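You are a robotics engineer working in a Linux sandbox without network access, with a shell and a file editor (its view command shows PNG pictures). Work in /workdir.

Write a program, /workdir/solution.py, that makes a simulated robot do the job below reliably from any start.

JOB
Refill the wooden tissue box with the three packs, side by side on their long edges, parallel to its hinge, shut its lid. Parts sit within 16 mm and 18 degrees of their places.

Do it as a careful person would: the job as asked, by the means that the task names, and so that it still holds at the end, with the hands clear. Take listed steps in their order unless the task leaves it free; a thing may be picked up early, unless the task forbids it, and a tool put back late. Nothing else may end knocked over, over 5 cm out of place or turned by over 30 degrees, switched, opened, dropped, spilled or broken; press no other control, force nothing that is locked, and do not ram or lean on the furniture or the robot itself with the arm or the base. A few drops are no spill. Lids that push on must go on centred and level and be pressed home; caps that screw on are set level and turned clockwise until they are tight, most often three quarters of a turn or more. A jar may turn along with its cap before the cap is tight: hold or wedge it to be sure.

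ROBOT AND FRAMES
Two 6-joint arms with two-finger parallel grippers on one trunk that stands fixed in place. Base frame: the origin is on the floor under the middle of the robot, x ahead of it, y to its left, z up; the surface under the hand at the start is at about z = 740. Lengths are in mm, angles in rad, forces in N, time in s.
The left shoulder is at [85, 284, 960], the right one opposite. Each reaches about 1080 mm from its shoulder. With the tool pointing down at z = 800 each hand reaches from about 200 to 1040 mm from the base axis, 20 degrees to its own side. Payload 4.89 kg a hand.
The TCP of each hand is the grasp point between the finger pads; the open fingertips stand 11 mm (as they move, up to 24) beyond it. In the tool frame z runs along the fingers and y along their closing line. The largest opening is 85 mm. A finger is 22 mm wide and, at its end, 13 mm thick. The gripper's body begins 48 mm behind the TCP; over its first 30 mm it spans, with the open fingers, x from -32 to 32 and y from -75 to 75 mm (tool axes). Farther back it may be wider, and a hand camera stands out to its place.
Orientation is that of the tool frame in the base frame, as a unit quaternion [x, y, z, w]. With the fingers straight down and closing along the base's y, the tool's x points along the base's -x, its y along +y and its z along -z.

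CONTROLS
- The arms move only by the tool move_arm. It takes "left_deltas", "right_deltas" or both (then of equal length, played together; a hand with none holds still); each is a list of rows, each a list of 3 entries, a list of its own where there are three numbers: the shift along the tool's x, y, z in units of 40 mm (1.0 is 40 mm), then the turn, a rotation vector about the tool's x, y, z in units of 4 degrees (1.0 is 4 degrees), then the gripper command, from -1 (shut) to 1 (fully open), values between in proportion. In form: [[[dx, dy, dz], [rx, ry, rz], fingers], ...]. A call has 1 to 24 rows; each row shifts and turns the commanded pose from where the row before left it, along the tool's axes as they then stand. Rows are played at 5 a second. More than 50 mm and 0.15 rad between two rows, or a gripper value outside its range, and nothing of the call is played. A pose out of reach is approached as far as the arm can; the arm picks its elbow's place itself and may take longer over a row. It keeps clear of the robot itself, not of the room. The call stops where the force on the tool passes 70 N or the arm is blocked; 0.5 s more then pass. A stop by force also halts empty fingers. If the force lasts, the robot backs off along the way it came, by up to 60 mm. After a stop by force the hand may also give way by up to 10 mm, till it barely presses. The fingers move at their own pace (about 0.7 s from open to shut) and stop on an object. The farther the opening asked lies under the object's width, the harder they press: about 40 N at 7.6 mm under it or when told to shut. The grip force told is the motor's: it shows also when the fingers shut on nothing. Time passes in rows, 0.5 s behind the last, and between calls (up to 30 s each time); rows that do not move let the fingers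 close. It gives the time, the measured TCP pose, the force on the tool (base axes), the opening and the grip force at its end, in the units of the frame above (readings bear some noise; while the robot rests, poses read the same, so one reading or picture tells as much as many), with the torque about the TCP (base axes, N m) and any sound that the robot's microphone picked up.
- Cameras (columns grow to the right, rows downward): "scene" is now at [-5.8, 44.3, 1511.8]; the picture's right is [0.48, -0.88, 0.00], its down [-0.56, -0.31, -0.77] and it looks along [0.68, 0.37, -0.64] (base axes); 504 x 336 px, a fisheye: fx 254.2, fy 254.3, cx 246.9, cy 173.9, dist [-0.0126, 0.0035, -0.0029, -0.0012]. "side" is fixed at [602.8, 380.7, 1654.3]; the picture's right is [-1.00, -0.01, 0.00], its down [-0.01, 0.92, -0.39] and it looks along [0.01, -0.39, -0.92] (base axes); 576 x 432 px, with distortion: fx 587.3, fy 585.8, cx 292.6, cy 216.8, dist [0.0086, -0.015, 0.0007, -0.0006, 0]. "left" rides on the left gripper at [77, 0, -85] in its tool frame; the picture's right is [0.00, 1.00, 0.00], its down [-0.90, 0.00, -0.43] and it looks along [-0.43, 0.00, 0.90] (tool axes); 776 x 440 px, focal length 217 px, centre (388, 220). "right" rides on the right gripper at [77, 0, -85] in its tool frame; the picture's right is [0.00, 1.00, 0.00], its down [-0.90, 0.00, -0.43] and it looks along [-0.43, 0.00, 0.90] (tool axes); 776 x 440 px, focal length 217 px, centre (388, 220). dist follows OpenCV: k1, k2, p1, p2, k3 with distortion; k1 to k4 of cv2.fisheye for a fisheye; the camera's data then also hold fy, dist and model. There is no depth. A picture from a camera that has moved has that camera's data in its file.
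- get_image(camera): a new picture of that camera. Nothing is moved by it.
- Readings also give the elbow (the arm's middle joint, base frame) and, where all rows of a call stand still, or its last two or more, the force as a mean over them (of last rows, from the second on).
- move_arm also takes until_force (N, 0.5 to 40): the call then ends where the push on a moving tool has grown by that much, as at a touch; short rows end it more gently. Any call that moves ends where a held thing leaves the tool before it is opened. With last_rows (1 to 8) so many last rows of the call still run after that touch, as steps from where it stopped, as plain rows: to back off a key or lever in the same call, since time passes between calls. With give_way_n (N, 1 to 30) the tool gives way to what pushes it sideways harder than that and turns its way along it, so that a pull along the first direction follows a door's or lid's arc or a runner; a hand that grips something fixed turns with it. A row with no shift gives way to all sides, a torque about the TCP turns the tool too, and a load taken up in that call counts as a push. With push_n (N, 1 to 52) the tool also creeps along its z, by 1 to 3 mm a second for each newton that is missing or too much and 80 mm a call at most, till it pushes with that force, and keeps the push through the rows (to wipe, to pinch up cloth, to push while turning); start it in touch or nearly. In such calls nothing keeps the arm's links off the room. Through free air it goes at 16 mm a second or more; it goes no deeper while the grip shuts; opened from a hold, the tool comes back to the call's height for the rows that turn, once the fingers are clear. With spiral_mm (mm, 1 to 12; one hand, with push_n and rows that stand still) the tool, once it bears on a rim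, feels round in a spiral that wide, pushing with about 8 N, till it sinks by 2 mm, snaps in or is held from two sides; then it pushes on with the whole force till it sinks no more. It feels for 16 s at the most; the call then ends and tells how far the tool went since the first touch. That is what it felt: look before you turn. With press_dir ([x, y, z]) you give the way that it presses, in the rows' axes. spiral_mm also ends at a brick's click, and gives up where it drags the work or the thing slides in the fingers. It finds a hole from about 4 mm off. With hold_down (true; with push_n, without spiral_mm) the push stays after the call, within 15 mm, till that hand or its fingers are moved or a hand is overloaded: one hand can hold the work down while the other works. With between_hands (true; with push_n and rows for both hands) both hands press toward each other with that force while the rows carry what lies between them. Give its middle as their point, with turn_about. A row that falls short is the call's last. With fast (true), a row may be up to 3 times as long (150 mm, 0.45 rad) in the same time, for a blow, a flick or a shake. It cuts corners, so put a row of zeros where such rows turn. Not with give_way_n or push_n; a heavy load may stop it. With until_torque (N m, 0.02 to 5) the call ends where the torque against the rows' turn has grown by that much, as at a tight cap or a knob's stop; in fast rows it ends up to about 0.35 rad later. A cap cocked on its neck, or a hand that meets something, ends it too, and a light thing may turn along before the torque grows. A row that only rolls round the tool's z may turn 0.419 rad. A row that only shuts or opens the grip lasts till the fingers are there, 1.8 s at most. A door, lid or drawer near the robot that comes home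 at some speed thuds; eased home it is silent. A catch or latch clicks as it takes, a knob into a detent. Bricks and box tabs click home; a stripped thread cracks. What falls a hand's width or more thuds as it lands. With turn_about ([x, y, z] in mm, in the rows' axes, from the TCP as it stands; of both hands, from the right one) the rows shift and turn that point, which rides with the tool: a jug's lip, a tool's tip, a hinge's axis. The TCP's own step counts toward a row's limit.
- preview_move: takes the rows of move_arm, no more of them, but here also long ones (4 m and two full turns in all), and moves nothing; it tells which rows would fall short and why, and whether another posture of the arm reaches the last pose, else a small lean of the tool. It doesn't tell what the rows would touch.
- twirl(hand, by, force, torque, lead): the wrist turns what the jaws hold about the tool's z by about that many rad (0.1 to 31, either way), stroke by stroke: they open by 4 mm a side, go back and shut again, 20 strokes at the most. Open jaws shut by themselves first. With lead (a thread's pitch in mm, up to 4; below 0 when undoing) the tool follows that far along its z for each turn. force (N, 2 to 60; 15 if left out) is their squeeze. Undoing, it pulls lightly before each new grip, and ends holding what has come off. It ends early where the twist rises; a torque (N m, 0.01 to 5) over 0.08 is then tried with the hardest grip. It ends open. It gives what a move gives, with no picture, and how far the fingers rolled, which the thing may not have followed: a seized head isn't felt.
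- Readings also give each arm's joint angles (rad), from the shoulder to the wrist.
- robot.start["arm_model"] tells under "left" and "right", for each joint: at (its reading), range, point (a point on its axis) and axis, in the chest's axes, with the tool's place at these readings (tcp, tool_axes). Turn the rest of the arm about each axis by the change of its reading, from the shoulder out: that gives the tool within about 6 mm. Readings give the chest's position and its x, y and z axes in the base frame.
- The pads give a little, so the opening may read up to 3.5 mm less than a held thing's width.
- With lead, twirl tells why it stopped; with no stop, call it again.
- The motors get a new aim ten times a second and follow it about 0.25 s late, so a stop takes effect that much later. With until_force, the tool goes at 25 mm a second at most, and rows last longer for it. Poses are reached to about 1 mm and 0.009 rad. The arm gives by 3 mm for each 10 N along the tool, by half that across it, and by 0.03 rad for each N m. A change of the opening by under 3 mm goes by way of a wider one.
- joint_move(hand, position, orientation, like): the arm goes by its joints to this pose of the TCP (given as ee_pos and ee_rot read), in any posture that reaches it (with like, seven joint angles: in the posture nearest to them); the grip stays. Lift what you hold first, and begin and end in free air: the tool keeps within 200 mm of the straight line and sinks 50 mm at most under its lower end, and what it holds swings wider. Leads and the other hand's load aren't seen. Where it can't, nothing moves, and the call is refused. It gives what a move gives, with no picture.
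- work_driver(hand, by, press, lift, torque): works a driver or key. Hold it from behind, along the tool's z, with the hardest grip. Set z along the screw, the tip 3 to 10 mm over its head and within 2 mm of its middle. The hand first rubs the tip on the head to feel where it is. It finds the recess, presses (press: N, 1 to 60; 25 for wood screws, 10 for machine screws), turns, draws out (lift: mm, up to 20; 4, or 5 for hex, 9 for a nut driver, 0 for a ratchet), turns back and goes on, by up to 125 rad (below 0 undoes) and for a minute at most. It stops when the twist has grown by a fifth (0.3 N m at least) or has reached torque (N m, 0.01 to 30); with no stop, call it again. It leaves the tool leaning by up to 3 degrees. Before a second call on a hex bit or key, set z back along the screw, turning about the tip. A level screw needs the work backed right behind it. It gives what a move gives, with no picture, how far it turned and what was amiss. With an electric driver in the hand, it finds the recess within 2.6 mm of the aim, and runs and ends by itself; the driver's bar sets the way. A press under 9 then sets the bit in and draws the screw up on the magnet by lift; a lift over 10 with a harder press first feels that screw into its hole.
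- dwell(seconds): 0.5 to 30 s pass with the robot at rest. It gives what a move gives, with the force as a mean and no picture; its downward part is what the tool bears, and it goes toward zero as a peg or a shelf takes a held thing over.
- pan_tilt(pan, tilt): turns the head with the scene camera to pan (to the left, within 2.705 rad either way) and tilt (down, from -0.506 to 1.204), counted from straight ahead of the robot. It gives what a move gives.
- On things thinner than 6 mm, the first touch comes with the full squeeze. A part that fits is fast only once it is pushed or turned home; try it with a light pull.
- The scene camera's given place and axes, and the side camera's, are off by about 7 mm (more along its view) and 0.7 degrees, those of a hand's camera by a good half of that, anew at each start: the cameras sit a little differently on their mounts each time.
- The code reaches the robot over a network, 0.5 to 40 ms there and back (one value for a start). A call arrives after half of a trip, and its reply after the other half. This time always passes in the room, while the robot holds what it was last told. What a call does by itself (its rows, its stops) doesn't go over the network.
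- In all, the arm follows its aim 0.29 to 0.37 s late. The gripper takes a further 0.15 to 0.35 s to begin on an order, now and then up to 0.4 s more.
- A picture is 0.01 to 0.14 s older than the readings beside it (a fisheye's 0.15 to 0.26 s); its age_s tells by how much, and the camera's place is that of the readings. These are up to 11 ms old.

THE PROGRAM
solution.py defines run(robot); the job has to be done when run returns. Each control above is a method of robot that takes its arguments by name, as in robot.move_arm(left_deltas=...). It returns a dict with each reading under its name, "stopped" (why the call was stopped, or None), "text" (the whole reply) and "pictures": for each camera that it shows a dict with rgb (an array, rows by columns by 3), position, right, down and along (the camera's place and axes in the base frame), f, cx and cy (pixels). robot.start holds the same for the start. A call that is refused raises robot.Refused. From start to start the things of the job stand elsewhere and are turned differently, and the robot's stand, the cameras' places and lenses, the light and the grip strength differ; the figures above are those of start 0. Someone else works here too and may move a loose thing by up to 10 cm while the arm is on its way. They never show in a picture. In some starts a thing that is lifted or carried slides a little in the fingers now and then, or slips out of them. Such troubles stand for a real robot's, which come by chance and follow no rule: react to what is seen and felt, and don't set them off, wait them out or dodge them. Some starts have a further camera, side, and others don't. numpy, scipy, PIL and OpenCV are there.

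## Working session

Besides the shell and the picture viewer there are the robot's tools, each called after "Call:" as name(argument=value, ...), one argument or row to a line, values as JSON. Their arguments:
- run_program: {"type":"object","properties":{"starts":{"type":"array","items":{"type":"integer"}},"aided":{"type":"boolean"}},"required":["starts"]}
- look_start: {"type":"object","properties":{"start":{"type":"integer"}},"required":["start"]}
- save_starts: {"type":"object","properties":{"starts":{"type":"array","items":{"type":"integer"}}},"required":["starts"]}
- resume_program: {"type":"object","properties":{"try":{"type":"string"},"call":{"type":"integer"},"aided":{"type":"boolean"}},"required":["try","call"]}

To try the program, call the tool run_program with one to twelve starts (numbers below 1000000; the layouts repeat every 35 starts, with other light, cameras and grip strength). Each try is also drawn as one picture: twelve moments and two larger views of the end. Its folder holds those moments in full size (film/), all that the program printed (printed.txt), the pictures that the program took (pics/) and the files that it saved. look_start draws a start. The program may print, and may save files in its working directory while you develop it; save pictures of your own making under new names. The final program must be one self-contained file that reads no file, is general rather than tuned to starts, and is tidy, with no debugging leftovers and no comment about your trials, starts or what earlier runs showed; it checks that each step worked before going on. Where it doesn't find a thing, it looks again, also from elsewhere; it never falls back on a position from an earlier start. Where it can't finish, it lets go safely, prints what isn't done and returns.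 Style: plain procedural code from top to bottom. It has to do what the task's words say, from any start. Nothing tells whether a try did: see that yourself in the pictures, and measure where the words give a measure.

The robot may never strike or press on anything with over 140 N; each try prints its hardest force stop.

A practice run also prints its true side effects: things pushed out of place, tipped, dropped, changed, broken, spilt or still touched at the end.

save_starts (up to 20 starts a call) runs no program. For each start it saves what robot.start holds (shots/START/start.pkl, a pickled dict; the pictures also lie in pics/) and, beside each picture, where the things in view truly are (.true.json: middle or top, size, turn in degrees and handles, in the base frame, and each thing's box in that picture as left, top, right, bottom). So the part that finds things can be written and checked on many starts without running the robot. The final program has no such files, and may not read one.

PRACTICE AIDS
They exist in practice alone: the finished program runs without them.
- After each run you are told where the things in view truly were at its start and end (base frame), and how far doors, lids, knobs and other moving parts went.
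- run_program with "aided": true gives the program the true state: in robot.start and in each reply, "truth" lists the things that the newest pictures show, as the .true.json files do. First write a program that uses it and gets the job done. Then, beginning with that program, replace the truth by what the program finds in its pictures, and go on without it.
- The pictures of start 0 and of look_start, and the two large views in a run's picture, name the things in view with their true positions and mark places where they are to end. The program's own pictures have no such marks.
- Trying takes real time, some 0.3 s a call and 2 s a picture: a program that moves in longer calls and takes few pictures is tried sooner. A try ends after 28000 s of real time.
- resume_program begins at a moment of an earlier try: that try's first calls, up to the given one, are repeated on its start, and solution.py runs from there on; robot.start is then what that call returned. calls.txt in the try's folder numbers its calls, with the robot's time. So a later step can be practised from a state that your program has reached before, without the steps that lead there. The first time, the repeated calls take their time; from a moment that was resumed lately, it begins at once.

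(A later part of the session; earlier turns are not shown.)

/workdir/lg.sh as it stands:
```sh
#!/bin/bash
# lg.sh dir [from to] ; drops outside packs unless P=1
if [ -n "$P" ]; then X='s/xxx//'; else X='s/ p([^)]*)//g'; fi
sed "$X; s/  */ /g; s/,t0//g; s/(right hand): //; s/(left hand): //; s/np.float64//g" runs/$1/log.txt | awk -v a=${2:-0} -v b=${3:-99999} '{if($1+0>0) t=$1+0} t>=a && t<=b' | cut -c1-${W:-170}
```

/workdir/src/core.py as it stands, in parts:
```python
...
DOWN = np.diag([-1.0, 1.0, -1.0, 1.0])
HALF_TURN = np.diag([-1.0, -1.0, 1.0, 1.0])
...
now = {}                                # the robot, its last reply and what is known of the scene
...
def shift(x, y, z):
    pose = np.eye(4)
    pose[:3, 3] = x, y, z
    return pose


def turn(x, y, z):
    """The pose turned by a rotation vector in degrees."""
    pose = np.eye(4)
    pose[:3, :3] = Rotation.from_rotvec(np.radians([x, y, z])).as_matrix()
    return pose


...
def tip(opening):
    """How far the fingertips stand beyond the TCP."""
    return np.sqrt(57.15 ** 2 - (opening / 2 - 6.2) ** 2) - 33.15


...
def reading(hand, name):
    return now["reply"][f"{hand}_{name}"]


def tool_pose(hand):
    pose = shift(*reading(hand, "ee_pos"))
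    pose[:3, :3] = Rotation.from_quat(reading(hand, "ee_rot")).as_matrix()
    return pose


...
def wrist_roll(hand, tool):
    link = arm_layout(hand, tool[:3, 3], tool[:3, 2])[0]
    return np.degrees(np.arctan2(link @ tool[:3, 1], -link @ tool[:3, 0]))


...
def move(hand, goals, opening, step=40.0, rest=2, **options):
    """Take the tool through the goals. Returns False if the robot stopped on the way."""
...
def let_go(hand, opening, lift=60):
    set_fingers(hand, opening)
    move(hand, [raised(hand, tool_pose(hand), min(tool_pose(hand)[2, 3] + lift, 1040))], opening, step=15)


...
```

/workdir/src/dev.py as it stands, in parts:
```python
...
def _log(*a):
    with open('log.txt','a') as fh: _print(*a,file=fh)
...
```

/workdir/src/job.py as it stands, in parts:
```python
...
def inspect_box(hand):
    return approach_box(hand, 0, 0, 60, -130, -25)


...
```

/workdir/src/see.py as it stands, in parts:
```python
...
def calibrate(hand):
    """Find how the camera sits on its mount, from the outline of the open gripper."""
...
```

```bash
cd /workdir && ./lg.sh 020_start41 112 140; tail -8 runs/020_start41/calls.txt | cut -c1-100
cat > src/x_drag2.py <<'E'

def work():
    now['box']=shift(752,-152,832)@turn(0,0,-19);now['lid']=104;hand='right'
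    move(hand,[],85);calibrate(hand);inspect_box(hand)
    box=now['box'];v=now['stowed'][0][1,3]
    flip = HALF_TURN if abs(wrist_roll(hand, box @ DOWN)) > 90 else np.eye(4)
    def at(v,z,lean=0): return box@shift(0,v,z)@turn(lean,0,0)@DOWN@shift(0,0,-tip(0))@flip
    move(hand,[at(v-6,15,4)],0,rest=4);move(hand,[at(v-6,-20,4)],0,step=2,until_force=2)
    now['reply']=now['robot'].dwell(seconds=1);_log('F',reading(hand,'mean force'))
    for i in range(8):
        move(hand,[shift(*4*box[:3,1])@tool_pose(hand)],0,step=2,rest=3);_log('F',reading(hand,'mean force'))
    let_go(hand,0,40)
E
cat src/core.py src/see.py src/job.py src/dev.py src/x_drag2.py > solution.py
```

```text
 117.8 r carry_to_box.travel [ 739 -184 929] e1.7 o32.2/32.6 F0.4 box(752,-151,786,-19) lid 104.0 in(-2,-36,882,-1,t1) in(-1,7,781,0) 
 v15 see_load 1s (1,-1,46,0,t1,h73) overlap 13.2 e1.2
 v16 see_box 1s True (751,-151,832,-2) lid 104.0 in (-1,7,-51,0,h73) e0.9
 122.6 r work [ 742 -179 863] e4.6 o32.2/32.8 F1.3 box(752,-151,786,-19) lid 104.0 in(-1,-29,816,-1,t2) in(-1,7,781,0) 
 124.6 r let_go.set_fingers [ 742 -180 863] e0.0 o41.9/0.0 F0.2 box(752,-151,786,-19) lid 104.0 in(-0,-24,781,0) in(-1,8,781,0) 
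 126.6 r work.let_go [ 741 -182 932] e2.3 o41.9/0.1 F0.6 box(752,-151,786,-19) lid 104.0 in(-0,-24,781,0) in(-1,8,781,0) 
 128.4 r approach_box.travel [ 730 -204 976] e2.4 o60.0/0.1 F0.6 box(752,-151,786,-19) lid 104.0 in(-0,-24,781,0) in(-1,8,781,0) 
 v17 see_box 3s True (751,-151,832,-2) lid 104.0 in (0,-23,-51,1,h73) (-0,9,-51,1,h73) e1.4
MARK
 133.0 l park.travel [ 519 519 1028] e2.1 o85.2/0.1 F1.1 box(752,-151,786,-19) lid 104.0 in(-0,-24,781,0) in(-1,8,781,0) 
 136.6 r park.travel [ 521 -518 1032] e3.2 o85.0/0.0 F0.8 box(752,-151,786,-19) in(-0,-24,781,0) in(-1,8,781,0) 
Done: the three packs are in the box and its lid is shut.
55 118.4 s get_image
56 122.6 s move_arm
57 124.6 s move_arm
58 126.6 s move_arm
59 128.4 s move_arm
60 128.5 s get_image
61 133.0 s move_arm
62 136.6 s move_arm
```

```bash
cd /workdir && cat build.sh && cat src/core.py
```

```text
#!/bin/bash
cd /workdir
case $1 in
 final) cat src/core.py src/see.py src/job.py > solution.py;;
 dev) cat src/core.py src/see.py src/job.py src/dev.py > solution.py;;
 stub) cat src/core.py src/stub.py src/job.py src/dev.py > solution.py;;
esac
python3 -m py_compile solution.py && wc -l solution.py
"""Open the tissue box, stand the three packs in it along the hinge, and shut it.

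Poses are 4x4 matrices in the base frame. A block is a pose whose axes are scaled by its half sizes.
The box frame lies in the middle of the box's top: x along the hinge, y toward the hinge, z up.
"""
import itertools

import cv2
import numpy as np
from scipy.spatial import cKDTree
from scipy.spatial.transform import Rotation

TABLE = 740.0
BOX_HEIGHT = 92.0
BOX_FLOOR = -87.5                       # this and the next two are in the box frame
FRONT_RIM = -6.0
INNER_FRONT = -57.5
STRIP = 41.7                            # wood between the lid's front edge and its hole
LID_LENGTH = 115.9                      # from the hinge to the lid's front edge
LID_OPEN = 104.0
PACK = np.array([53.0, 16.0, 36.5])     # half sizes of a pack on its long edge
BAND = 13.0                             # half the width of its green band
GRIP_DEPTH = 18.0
SQUEEZE = 9.0                           # how far under a pack's width the fingers are sent
FINE = 1.0                              # the finest blur, in mm, at which pictures are compared with models
OUTLINE = np.array([                    # straight edges of one half of the open gripper, in the tool frame
    [12.8, -70.7, -64.9, 12.9, -73.3, -43.4], [-10.4, -61.6, -41.8, -11.2, -60.2, -55.5],
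    [18.0, -29.5, -68.6, 18.2, -37.8, -58.8], [-10.0, -42.55, 7.6, -10.1, -42.55, -25.0],
    [11.0, -47.8, 6.6, 11.0, -43.4, 6.6], [8.3, -55.3, -23.1, 7.7, -55.7, -3.3],
    [11.0, -14.4, -50.1, 11.0, -8.1, -50.1], [11.1, -5.5, -50.8, 11.0, -0.7, -52.1],
    [8.1, -66.7, -35.3, 8.0, -61.3, -33.2], [17.6, -31.9, -47.7, 17.9, -22.2, -59.1]]).reshape(-1, 2, 3)
SIDE = {"left": 1, "right": -1}
DOWN = np.diag([-1.0, 1.0, -1.0, 1.0])
HALF_TURN = np.diag([-1.0, -1.0, 1.0, 1.0])
STILL = [0.0, 0.0, 0.0]

now = {}                                # the robot, its last reply and what is known of the scene


# ---------------------------------------------------------------- geometry

def unit(vector):
    return vector / (np.linalg.norm(vector, axis=-1, keepdims=True) + 1e-12)


def shift(x, y, z):
    pose = np.eye(4)
    pose[:3, 3] = x, y, z
    return pose


def turn(x, y, z):
    """The pose turned by a rotation vector in degrees."""
    pose = np.eye(4)
    pose[:3, :3] = Rotation.from_rotvec(np.radians([x, y, z])).as_matrix()
    return pose


def span(x0, x1, y0, y1, z0, z1):
    half = np.abs([x1 - x0, y1 - y0, z1 - z0]) / 2
    return shift((x0 + x1) / 2, (y0 + y1) / 2, (z0 + z1) / 2) @ np.diag([*half, 1])


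def sizes(block):
    return np.linalg.norm(block[:3, :3], axis=0)


def frame_of(block):
    return block / [*sizes(block), 1]


def upright(block):
    """The same block with z as its most upward axis and y as the shorter of the other two."""
    half, axes = sizes(block), frame_of(block)[:3, :3]
    z = int(np.argmax(np.abs(axes[2])))
    y, x = sorted({0, 1, 2} - {z}, key=lambda i: half[i])
    up = axes[:, z] * np.sign(axes[2, z])
    result = block.copy()
    result[:3, :3] = np.column_stack([np.cross(axes[:, y], up), axes[:, y], up]) * half[[x, y, z]]
    return result


def distance(first, second):
    return float(np.linalg.norm(first[:3, 3] - second[:3, 3]))


def clearances(blocks, others):
    """The clearance of each block from each of the others; negative where they overlap."""
    a, b = np.broadcast_arrays(np.array(blocks)[:, None, :3], np.array(others)[None, :, :3])
    edges_a, edges_b = a[..., :3].swapaxes(-1, -2), b[..., :3].swapaxes(-1, -2)
    crossed = np.cross(edges_a[..., None, :], edges_b[..., None, :, :]).reshape(*a.shape[:2], 9, 3)
    axes = unit(np.concatenate([edges_a, edges_b, crossed + 1e-6], axis=2))
    apart = np.abs(axes @ (a - b)[..., 3:])[..., 0]
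    return (apart - np.abs(axes @ a[..., :3]).sum(-1) - np.abs(axes @ b[..., :3]).sum(-1)).max(-1)


def gap(blocks, others):
    return float(clearances(blocks, others).min()) if len(blocks) and len(others) else np.inf


def hinge(angle):
    return shift(0, 52.4, -3) @ turn(-angle, 0, 0)


def box_blocks(box, angle):
    """Front, back and side walls, floor and lid."""
    return list(box @ np.array([span(-59, 59, -63.5, -57.5, -92, -6), span(-59, 59, 57.5, 63.5, -92, 0),
                                span(-65, -59, -63.5, 63.5, -92, 0), span(59, 65, -63.5, 63.5, -92, 0),
                                span(-59, 59, -57.5, 57.5, -92, BOX_FLOOR),
                                hinge(angle) @ span(-58.2, 58.2, -LID_LENGTH, 3.4, -3, 3)]))


def tip(opening):
    """How far the fingertips stand beyond the TCP."""
    return np.sqrt(57.15 ** 2 - (opening / 2 - 6.2) ** 2) - 33.15


def gripper_blocks(tool, opening):
    pad, end = opening / 2, tip(opening)
    parts = [span(-22, 22, -45, 45, -58, -48), span(-38, 38, -45, 45, -240, -58), span(-55, 95, -40, 40, -240, -75)]
    for s in (1, -1):
        parts += [span(-11, 11, s * pad, s * (pad + 14), end - 14, end),
                  span(-13, 13, s * pad, s * (pad + 20), end - 28, end - 14),
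                  span(-15, 15, s * pad, s * (pad + 31), end - 60, end - 28),
                  span(-13.5, 13.5, s * 45, s * 76, -96, -36)]
    return list(tool @ np.array(parts))


# ---------------------------------------------------------------- arms

def reading(hand, name):
    return now["reply"][f"{hand}_{name}"]


def tool_pose(hand):
    pose = shift(*reading(hand, "ee_pos"))
    pose[:3, :3] = Rotation.from_quat(reading(hand, "ee_rot")).as_matrix()
    return pose


def arm_layout(hand, place, pointing):
    """The last arm link's direction, and by how much the arm could stretch further."""
    wrist = place - 242 * pointing - [60, 420 * SIDE[hand], 960]
    heading = np.arctan2(wrist[1], wrist[0]) + SIDE[hand] * np.arcsin(134 / max(134, np.hypot(*wrist[:2])))
    across = np.array([-np.sin(heading), np.cos(heading), 0])
    link = unit(np.cross(pointing, across))
    return link, 817 - np.linalg.norm(wrist - 100 * link - across * (wrist @ across))


def spare_reach(hand, tool):
    """What is left of the reach, short of the nearly straight arm."""
    return arm_layout(hand, tool[:3, 3], tool[:3, 2])[1] - 8


def wrist_roll(hand, tool):
    link = arm_layout(hand, tool[:3, 3], tool[:3, 2])[0]
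    return np.degrees(np.arctan2(link @ tool[:3, 1], -link @ tool[:3, 0]))


def within_reach(hand, tool, pivot=0.0):
    """The pose, leaned away from the arm's base about a point on its axis as far as the reach demands."""
    centre = (tool @ [0, 0, pivot, 1])[:3]
    outward = unit(centre[:2] - [60, 420 * SIDE[hand]])
    for lean in range(46):
        leaned = shift(*centre) @ turn(lean * outward[1], -lean * outward[0], 0) @ shift(*-centre) @ tool
        if spare_reach(hand, leaned) >= 0:
            break
    return leaned


def poses_between(hand, start, goal, step):
    """Poses along the straight way, with the wrist turning inside its range."""
    rolls = wrist_roll(hand, start), wrist_roll(hand, goal)
    swing = np.degrees(np.arccos(np.clip(start[:3, 2] @ goal[:3, 2], -1, 1)))
    count = int(max(distance(start, goal) / step, (abs(rolls[1] - rolls[0]) + swing) / 6.5)) + 1
    while True:
        poses = [start]
        for part in np.linspace(0, 1, count + 1)[1:]:
            pose = start + part * (goal - start)
            pointing = unit(pose[:3, 2])
            link = arm_layout(hand, pose[:3, 3], pointing)[0]
            pose[:3, :3] = np.column_stack([-link, np.cross(link, pointing), pointing])
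            poses.append(pose @ turn(0, 0, rolls[0] + part * (rolls[1] - rolls[0])))
        if all(np.trace(a[:3, :3].T @ b[:3, :3]) > 1 + 2 * np.cos(0.14) for a, b in zip(poses, poses[1:])):
            return poses[1:]
        count += 1


def move(hand, goals, opening, step=40.0, rest=2, **options):
    """Take the tool through the goals. Returns False if the robot stopped on the way."""
    poses = [tool_pose(hand)]
    for goal in goals:
        poses += poses_between(hand, poses[-1], goal, step)
    fingers = float(np.clip(opening / 42.5 - 1, -1, 1))
    rows = []
    for before, after in zip(poses, poses[1:]):
        change = np.linalg.inv(before) @ after
        spin = Rotation.from_matrix(change[:3, :3]).as_rotvec(degrees=True)
        rows.append([(change[:3, 3] / 40).tolist(), (spin / 4).tolist(), fingers])
    rows += [[STILL, STILL, fingers]] * rest
    for first in range(0, len(rows), 24):
        now["reply"] = now["robot"].move_arm(**{f"{hand}_deltas": rows[first:first + 24]}, **options)
        if now["reply"]["stopped"]:
            return False
    return True


def set_fingers(hand, opening):
    move(hand, [], opening, rest=6)


def known_packs():
    return now["packs"] + [now["box"] @ pack for pack in now["stowed"]]


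def obstacles(without=None):
    if now["box"] is None:
        return []
    packs = [pack for pack in known_packs() if without is None or distance(pack, without) > 1]
    return packs + box_blocks(now["box"], now["lid"])


def raised(hand, tool, height):
    return within_reach(hand, shift(0, 0, max(0, height - tool[2, 3])) @ tool)


def travel(hand, goal, opening, load=None):
    """Go up, across at the lowest clear height, and down to the goal. The load is a block in the tool frame."""
    start = tool_pose(hand)
    in_the_way = obstacles() + [span(0, 2000, -1000, 1000, TABLE, TABLE + BOX_HEIGHT)]
    sideways = unit(np.cross(goal[:3, 3] - start[:3, 3], [0, 0, 1]))
    for height, swerve in itertools.product(np.arange(max(start[2, 3], goal[2, 3]), 1200, 15), (0, 70, -70, 140, -140)):
        way = [raised(hand, start, height), raised(hand, goal, height)]
        if swerve:
            direct = poses_between(hand, *way, 25)
            way.insert(1, shift(*swerve * sideways) @ direct[len(direct) // 2])
            if not 700 < way[1][0, 3] < 950 or spare_reach(hand, way[1]) < 0:
                continue
        poses = way[:1] + [pose for leg in zip(way, way[1:]) for pose in poses_between(hand, *leg, 25)]
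        swept = [block for pose in poses for block in gripper_blocks(pose, opening) + ([] if load is None else [pose @ load])]
        if height > 1045 or gap(swept, in_the_way) > 12:
            break
    return move(hand, way + [goal], opening)


def let_go(hand, opening, lift=60):
    set_fingers(hand, opening)
    move(hand, [raised(hand, tool_pose(hand), min(tool_pose(hand)[2, 3] + lift, 1040))], opening, step=15)


def park(hand):
    travel(hand, shift(520, 520 * SIDE[hand], 1030) @ DOWN, 85)


def use(hand):
    """Give the hand the table to itself."""
    other, = set(SIDE) - {hand}
    if abs(tool_pose(other)[1, 3]) < 480:
        park(other)
    return hand
```

```bash
cd /workdir && cat src/job.py
```

```text
# ---------------------------------------------------------------- the lid

def at_lid_edge(angle, lean, opening, depth, inward=0.0):
    """Tool pose in the box frame: the front pad at the lid's front edge, its tip that deep beyond it."""
    corner = hinge(angle) @ [0, -LID_LENGTH, -3, 1]
    return (shift(*corner[:3]) @ shift(0, inward, 0) @ turn(-lean, 0, 0) @ DOWN
            @ shift(0, opening / 2, depth - tip(opening)))


def lid_tool(hand, *edge):
    """The same pose in the base frame, the hand the way round that suits its wrist."""
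    flip = HALF_TURN if abs(wrist_roll(hand, now["box"] @ DOWN)) > 90 else np.eye(4)
    return within_reach(hand, now["box"] @ at_lid_edge(*edge) @ flip, pivot=5)


def box_stayed(before):
    return distance(before, now["box"]) < 12 and before[:3, 0] @ now["box"][:3, 0] > 0.98


def approach_box(hand, *edge):
    """Bring the empty hand to a pose over the box and measure the box from there, following it if it has moved."""
    for _ in range(4):
        before = now["box"]
        arrived = travel(use(hand), lid_tool(hand, *edge), edge[2])
        if not see_box(hand):
            if not survey():
                return False
        elif arrived and box_stayed(before):
            return True
    return False


def inspect_box(hand):
    return approach_box(hand, 0, 0, 60, -130, -25)


def straddle_strip(hand, depth):
    """One finger goes before the shut lid, the other into its hole."""
    return (approach_box(hand, 0, 8, 56, -55, -7) and now["lid"] < 60
            and move(hand, [lid_tool(hand, 0, 8, 56, -14, -7)], 56, step=15)
            and move(hand, [lid_tool(hand, 0, 8, 56, depth, -7)], 56, step=5, until_force=4))


def pinch_lightly(hand):
    """Hold the strip so lightly that it swivels between the pads and the box stays down. Returns the opening."""
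    opening = STRIP - 1.15
    for _ in range(12):
        set_fingers(hand, opening)
        move(hand, [], opening, rest=4)
        force = reading(hand, "gripper_force")
        if 1.5 <= force <= 4.3:
            return opening
        opening += np.clip((force - 3) / 9, -0.3, 0.6)
        set_fingers(hand, 50)
    return None


def slide_box(hand, by):
    """Slide the shut box over the table by the strip of its lid, and keep count of how far it went."""
    if straddle_strip(hand, -1):
        before = now["box"]
        move(hand, [within_reach(hand, shift(*by) @ tool_pose(hand), pivot=5)], STRIP + 1, step=3)
        now["box"] = shift(*by) @ before
        let_go(hand, 56)
        see_box(hand)
        now["slid"] += (now["box"] - before)[:3, 3]
    else:
        let_go(hand, 56)


def on_lid_arc(hand, angle):
    return lid_tool(hand, angle, 8, 41, 14, np.clip((angle - 20) * 0.15, 0, 3))


def raise_lid(hand):
    """Lift the shut lid by its strip, then push it on with the front finger."""
    opening = pinch_lightly(hand) if straddle_strip(hand, 14) else None
    if opening is None:
        return let_go(hand, 56)
    for start, end in (0, 12), (12, 36), (36, 63):
        way = [on_lid_arc(hand, angle) for angle in range(start + 3, end + 1, 3)]
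        while way and not move(hand, way, opening, rest=0):
            way = way[1 + int(np.argmin([distance(pose, tool_pose(hand)) for pose in way])):]
        now["reply"] = now["robot"].dwell(seconds=1)
        if not -1.45 < reading(hand, "mean force")[2] < 3:      # the box is coming along, or the lid is stuck
            move(hand, [on_lid_arc(hand, angle) for angle in range(end - 3, -1, -3)], opening)
            return let_go(hand, 56)
    move(hand, [lid_tool(hand, 63, 8, 20, 14, 3)], 20, rest=3)
    move(hand, [lid_tool(hand, a, (102 - a) / 5, 20, 14, 1) for a in range(66, 103, 3)], 20)
    now["lid"] = LID_OPEN
    let_go(hand, 26, 40)


def push_lid_back(hand):
    """Push the standing lid on to its stop."""
    angle = now["lid"]
    travel(hand, lid_tool(hand, angle, 0, 40, -25, -16), 40)
    if move(hand, [lid_tool(hand, angle, 0, 40, 14, -16)], 40, step=6, until_force=3):
        move(hand, [lid_tool(hand, a, 0, 40, 14, -2) for a in np.linspace(angle, LID_OPEN, 6)], 40, step=5)
        move(hand, [lid_tool(hand, LID_OPEN, 0, 40, 14, -10)], 40, step=5)
    let_go(hand, 40, 40)


def lower_lid(hand):
    """Draw the lid over by its top edge and let it down against the front finger."""
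    angle = now["lid"]
    travel(hand, lid_tool(hand, angle, 0, 26, -25, -10), 26)
    if move(hand, [lid_tool(hand, angle, 0, 26, 16, -10)], 26, step=6, until_force=3):
        move(hand, [lid_tool(hand, a, 0, 22, 17, -10 + (angle - a) / 5) for a in np.linspace(angle, 62, 14)], 22)
        move(hand, [lid_tool(hand, 60, 0, 56, 15, 0)], 56, step=6)
        arc = [(a, np.interp(a, [10, 25, 60], [0, -6, 0]), 56, np.interp(a, [0, 20, 60], [3, 9, 14]),
                np.interp(a, [0, 16, 30], [9, 2, 1])) for a in [*range(56, 20, -4), *np.linspace(20, 0, 13)]]
        move(hand, [lid_tool(hand, *edge) for edge in arc], 56, rest=5)
        move(hand, [shift(*-5 * now["box"][:3, 1]) @ tool_pose(hand)], 56, step=2)
        now["lid"] = 0.0
    let_go(hand, 56)


def shut_lid(hand):
    for _ in range(3):
        if now["lid"] > 60:
            lower_lid(use(hand))
        if inspect_box(hand) and now["lid"] < 3:
            return True
    return False


# ---------------------------------------------------------------- the packs

def in_box(middle, bottom, lean):
    """Pack pose in the box frame, tipped toward the front about its lower front edge."""
    return shift(0, middle - PACK[1], bottom) @ turn(lean, 0, 0) @ shift(0, PACK[1], PACK[2])


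def reach_at_box(hand, hold=None):
    """The spare reach over all poses in which a pack goes in; hold is the tool in the pack's frame."""
    if hold is None:
        hold = shift(0, 0, PACK[2] - GRIP_DEPTH + tip(2 * PACK[1])) @ DOWN
    poses = in_box(-34, 8, 0), in_box(-18, 8, 0), in_box(6, BOX_FLOOR, 12), in_box(4, -70, 9)
    return min(spare_reach(hand, now["box"] @ pose @ hold) for pose in poses)


def box_hand():
    return max(SIDE, key=lambda hand: min(reach_at_box(hand), 25) + (hand == "right"))


def on_long_edge(pack):
    return np.allclose(sizes(pack), PACK, atol=1)


def seated(pack):
    """Whether a block in the box frame stands on its long edge on the floor, along the hinge."""
    return on_long_edge(pack) and np.abs(np.diag(frame_of(pack))).min() > 0.98 and pack[2, 3] < BOX_FLOOR + PACK[2] + 6


def free_to():
    """How far from the front wall, in the box frame, there is room for the next pack."""
    return min([pack[1, 3] - np.abs(pack[1, :3]).sum() for pack in now["stowed"]], default=20)


def grasp_on(pack, offset, pitch, roll, depth):
    """Tool pose that grips the pack across its y, from above."""
    half = sizes(pack)
    back = tip(2 * half[1]) - depth + 8 * abs(np.sin(np.radians(pitch)))
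    return frame_of(pack) @ shift(offset, 0, half[2]) @ turn(roll, 0, 0) @ turn(0, pitch, 0) @ shift(0, 0, back) @ DOWN


def best_turn(hand, hold):
    """The pack looks alike after a half turn: the hold, of these two, that suits the arm at the box."""
    def trouble(option):
        wrist = abs(wrist_roll(hand, now["box"] @ option))
        return wrist / 10 + 100 * (wrist > 160) + 20 * max(0, -reach_at_box(hand, option))
    return min((hold, HALF_TURN @ hold), key=trouble)


def grasp_options(pack, for_box):
    """Costs, offsets, pitches, rolls and depths. A fallen pack is taken aslant at one end, to be turned up."""
    if on_long_edge(pack):
        rolls = range(-6, 7, 6) if for_box else range(-24, 25, 6)
        pitches = range(-18, 19, 6) if for_box else range(-30, 31, 6)
        return [(abs(offset) / 8 + abs(pitch) / 4 + abs(roll) / 3 + less, offset, pitch, roll, GRIP_DEPTH - less)
                for offset, pitch, roll, less in itertools.product((0, -15, 15, -30, 30), pitches, rolls, (0, 8))]
    return [] if for_box else [(abs(pitch - 42) / 6 + abs(roll) / 3, end * (sizes(pack)[0] - 12), end * pitch, roll, 28)
                               for end, pitch, roll in itertools.product((1, -1), range(24, 61, 6), (0, -6, 6))]


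def plan_grasp(hand, pack, for_box):
    """The cheapest clear grasp as (cost, tool, opening), or None. For the box it must also allow stowing."""
    others, width, best = obstacles(without=pack) + [span(0, 2000, -1000, 1000, 0, TABLE + 2)], 2 * sizes(pack)[1], None
    for cost, offset, pitch, roll, depth in sorted(grasp_options(pack, for_box)):
        if best and cost >= best[0]:
            break
        tool = grasp_on(pack, offset, pitch, roll, depth)
        if spare_reach(hand, shift(0, 0, 20) @ tool) < 0:
            continue
        hold = np.linalg.inv(frame_of(pack)) @ grasp_on(pack, offset, pitch, 0, depth)
        if for_box and max(reach_at_box(hand, hold), reach_at_box(hand, HALF_TURN @ hold)) < -4:
            continue
        for flip, extra in itertools.product((np.eye(4), HALF_TURN), (28, 18, 10)):
            opening = min(85, width + extra)
            wrist = abs(wrist_roll(hand, tool @ flip))
            room = min(gap(gripper_blocks(pose @ flip, opening), others) for pose in (tool, raised(hand, tool, 890)))
            total = cost + wrist / 60 + (28 - extra) / 6 + 4 * max(0, 4 - room)
            if wrist < 160 and room > -6 and (best is None or total < best[0]):
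                best = total, tool @ flip, opening
    return best


def squeeze(load):
    return 2 * sizes(load)[1] - SQUEEZE


def holding(hand, load):
    return abs(reading(hand, "opening") - 2 * sizes(load)[1]) < 5 and reading(hand, "gripper_force") > 8


def overlap(load):
    """How far the fingertips reach down the held pack."""
    return sizes(load)[2] - (np.linalg.inv(frame_of(load)) @ [0, 0, tip(2 * sizes(load)[1]), 1])[2]


def lower_onto(hand, tool, load):
    """Lower the held pack till it touches, at about this tool pose, and let go."""
    move(hand, [shift(0, 0, 35) @ tool], squeeze(load), step=15)
    move(hand, [shift(0, 0, -12) @ tool], squeeze(load), step=4, until_force=3)
    if holding(hand, load) and not over_box(tool):
        now["packs"].append(upright(tool_pose(hand) @ load))
    let_go(hand, min(85, 2 * sizes(load)[1] + 22), 80)


def pick(hand, pack, for_box):
    """Grip the pack and lift it. Returns it as a block in the tool frame, or None with the hand empty."""
    for attempt in range(5):
        plan = None if pack is None else plan_grasp(hand, pack, for_box)
        if plan is None:
            return None
        _, tool, opening = plan
        above = within_reach(hand, tool @ shift(0, 0, -70))
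        if attempt and distance(above, tool_pose(hand)) < 25 and above[:3, 1] @ tool_pose(hand)[:3, 1] > 0.97:
            break
        travel(hand, above, opening)
        pack = see_pack(hand, pack)
    else:
        return None
    move(hand, [tool @ shift(0, 0, -36)], opening, step=15)
    if move(hand, [tool], opening, step=5, until_force=5):
        set_fingers(hand, squeeze(pack))
    if holding(hand, pack):
        now["packs"] = [other for other in now["packs"] if other is not pack]
        now["stowed"] = [other for other in now["stowed"] if distance(now["box"] @ other, pack) > 1]
        load = np.linalg.inv(tool_pose(hand)) @ pack
        move(hand, [raised(hand, tool_pose(hand), tool[2, 3] + 100)], squeeze(load), step=20)
        if holding(hand, load):
            load = see_load(hand, load)
            if overlap(load) > 7:
                return load
            lower_onto(hand, frame_of(pack) @ np.linalg.inv(frame_of(load)), load)
            return None
    let_go(hand, opening)
    return None


def lowest(pose, hold, others):
    """The tool pose with the pack sunk from there until the fingers come near something or it meets the floor."""
    while (pose @ [0, -PACK[1], -PACK[2], 1])[2] > BOX_FLOOR - 2:
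        tool = shift(0, 0, -1) @ pose @ hold
        if gap(gripper_blocks(tool, 2 * PACK[1]) + gripper_blocks(tool, 2 * PACK[1] + 6), others) < 3.5:
            break
        pose = shift(0, 0, -1) @ pose
    return pose @ hold


def carry_to_box(hand, load):
    """Bring the held pack over the front of the box and measure both. Returns the load, or None if that failed."""
    for rise in 20, 20, 60, 20, 110, 20, 20:
        before, hold = now["box"], best_turn(hand, np.linalg.inv(frame_of(load)))
        above = now["box"] @ in_box((INNER_FRONT + free_to()) / 2, rise, 0) @ hold
        arrived = travel(hand, within_reach(hand, above, 60), squeeze(load), load)
        if not holding(hand, load):
            return None
        load = see_load(hand, load)
        if see_box(hand, load) and arrived and box_stayed(before) and rise == 20:
            return load
    return None


def stow(hand, load):
    """Put the held pack in at the front and move it toward the hinge, as far as its turn asks."""
    for _ in range(4):
        load = carry_to_box(hand, load)
        if load is None or now["lid"] < 99:
            return False
        hold = best_turn(hand, np.linalg.inv(frame_of(load)))
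        if reach_at_box(hand, hold) < -12:
            return False
        box, count, entry = now["box"], len(now["stowed"]), (INNER_FRONT + free_to()) / 2
        others = box_blocks(np.eye(4), now["lid"])[:4] + now["stowed"]
        inside = box @ (lowest(in_box(entry, -30, 0), hold, others) if count else in_box(entry, -30, 0) @ hold)
        if move(hand, [box @ in_box(entry, 8, 0) @ hold], squeeze(load), step=10):
            move(hand, [inside], squeeze(load), step=5, until_force=4)
        if not holding(hand, load):
            return False
        if distance(tool_pose(hand), inside) < 14:
            break
        move(hand, [raised(hand, tool_pose(hand), box[2, 3] + 100)], squeeze(load), step=15)
    else:
        return False
    if count == 0:
        move(hand, [box @ in_box(7, -62, 12) @ hold], squeeze(load), step=8)
        move(hand, [box @ lowest(in_box(7, -62, 12), hold, others)], squeeze(load), step=4, until_force=3)
    elif count == 1:
        pushed = others[:4] + [in_box(20, BOX_FLOOR, 0) @ np.diag([*PACK * [1, 2, 1], 1])]
        way = [box @ lowest(in_box(entry + part * (4 - entry), -35, 9 * min(1, 1.3 * part)), hold, pushed)
               for part in np.linspace(0.1, 1, 10)]
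        move(hand, way, squeeze(load), step=5, until_force=6)
    let_go(hand, 42, 70)
    return True


def free_spot(hand, load):
    """Tool pose that stands the held pack on a bare, roomy spot which this hand and the one at the box both reach."""
    half, hold, others, partner = sizes(load), np.linalg.inv(frame_of(load)), obstacles(), box_hand()
    poses = spread_over(grid(700, 930, -260, 301, TABLE + half[2], 12), [turn(0, 0, a) for a in range(0, 360, 30)])
    spine = apply(poses, np.linspace(-half * [1, 0, 0], half * [1, 0, 0], 7))
    bare = cKDTree(now["clutter"][:, :2]).query(spine[..., :2])[0].min(1)
    costs = np.interp(bare, [0, 24, 60], [1200, 40, 0]) + np.linalg.norm(poses[:, :3, 3] - tool_pose(hand)[:3, 3], axis=1) / 4
    best = np.inf, None
    for cost, pose in zip(np.sort(costs), poses[np.argsort(costs)]):
        if cost > best[0]:
            break
        tool, next_grasp = pose @ hold, pose @ shift(0, 0, half[2]) @ DOWN
        wrist = abs(wrist_roll(hand, tool))
        reach = min(spare_reach(hand, shift(0, 0, 40) @ tool), spare_reach(partner, shift(0, 0, 30) @ next_grasp) + 15)
        cost += 20 * max(0, -reach) + 20 * max(0, wrist - 150) + wrist / 10
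        if cost < best[0]:
            room = gap(gripper_blocks(tool, 85) + gripper_blocks(next_grasp, 60) + [tool @ load], others)
            best = min(best, (cost + 20 * max(0, 15 - room), tool), key=lambda option: option[0])
    return best[1]


def set_down(hand, load):
    """Stand the held pack on the table; one that was taken lying or on end is turned by a quarter."""
    if not on_long_edge(load):
        load = min((load @ turn(0, angle, 0) for angle in (90, -90)), key=lambda turned: turned[2, 2])
    tool = free_spot(hand, load)
    travel(hand, within_reach(hand, shift(0, 0, 105) @ tool), squeeze(load), load)
    if holding(hand, load):
        lower_onto(hand, tool, load)


def packs_to_move():
    """Packs that lie badly in the box or block its front come first, then those on the table."""
    wrong = [pack for pack in now["stowed"] if not seated(pack)]
    if not wrong and free_to() - INNER_FRONT < 2 * PACK[1] + 4:
        wrong = now["stowed"][:1]
    return [now["box"] @ pack for pack in wrong] or now["packs"]


def move_a_pack():
    """Take the handiest pack to the box, or to where it can be taken better. Returns False if none can be taken."""
    packs = packs_to_move()
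    plans = [(plan[0] + 30 * (not for_box) + 2 * (hand != box_hand()), index, hand, for_box)
             for index, hand, for_box in itertools.product(range(len(packs)), SIDE, (True, False))
             if (plan := plan_grasp(hand, packs[index], for_box))]
    if not plans:
        return False
    _, index, hand, for_box = min(plans)
    load = pick(use(hand), packs[index], for_box)
    if load is not None and not (for_box and stow(hand, load)) and holding(hand, load):
        set_down(hand, load)
    return True


# ---------------------------------------------------------------- the job

def refill():
    """Open the box and fill it, looking at it before every step. Returns what went wrong, or None."""
    idle = 0
    for _ in range(25):
        hand = box_hand()
        if not inspect_box(hand):
            return "the tissue box was not found"
        if hand != box_hand():
            continue
        if reach_at_box(hand) < -3:
            if shut_lid(hand):
                slide_box(hand, unit([1, 1, 0] * ([60, 420 * SIDE[hand], 0] - now["box"][:3, 3])) * (5 - reach_at_box(hand)))
        elif now["lid"] < 60:
            raise_lid(hand)
        elif len(now["stowed"]) == 3 and all(map(seated, now["stowed"])):
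            return None
        elif now["lid"] < 99:
            push_lid_back(hand)
        else:
            if idle or len(known_packs()) != 3:
                survey()
            idle = 0 if move_a_pack() else idle + 1
            if idle == 3:
                return "no further pack could be found and gripped"
    return "the lid did not open" if now["lid"] < 99 else "the packs did not go in"


def work():
    """Returns what is not done, or None."""
    for hand in SIDE:
        calibrate(hand)
    if not survey():
        return "the tissue box was not found, so it is not refilled"
    trouble = refill()
    if trouble:
        return f"{sum(map(seated, now['stowed']))} of 3 packs are in place and the job is not finished: {trouble}"
    hand = box_hand()
    if not shut_lid(hand):
        return "the packs are in, but the lid is not shut"
    for _ in range(2):
        if np.linalg.norm(now["slid"]) > 15:
            slide_box(hand, -now["slid"])
    return None


def run(robot):
    now.update(robot=robot, reply=robot.start, mount={hand: np.eye(4) for hand in SIDE}, box=None, lid=0.0,
               packs=[], stowed=[], clutter=None, slid=np.zeros(3))
    try:
        missing = work()
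        for hand in SIDE:
            park(hand)
    except robot.Refused as refusal:
        missing = f"the robot refused a move: {refusal}"
    print(f"Not done: {missing}." if missing else "Done: the three packs are in the box and its lid is shut.")
```

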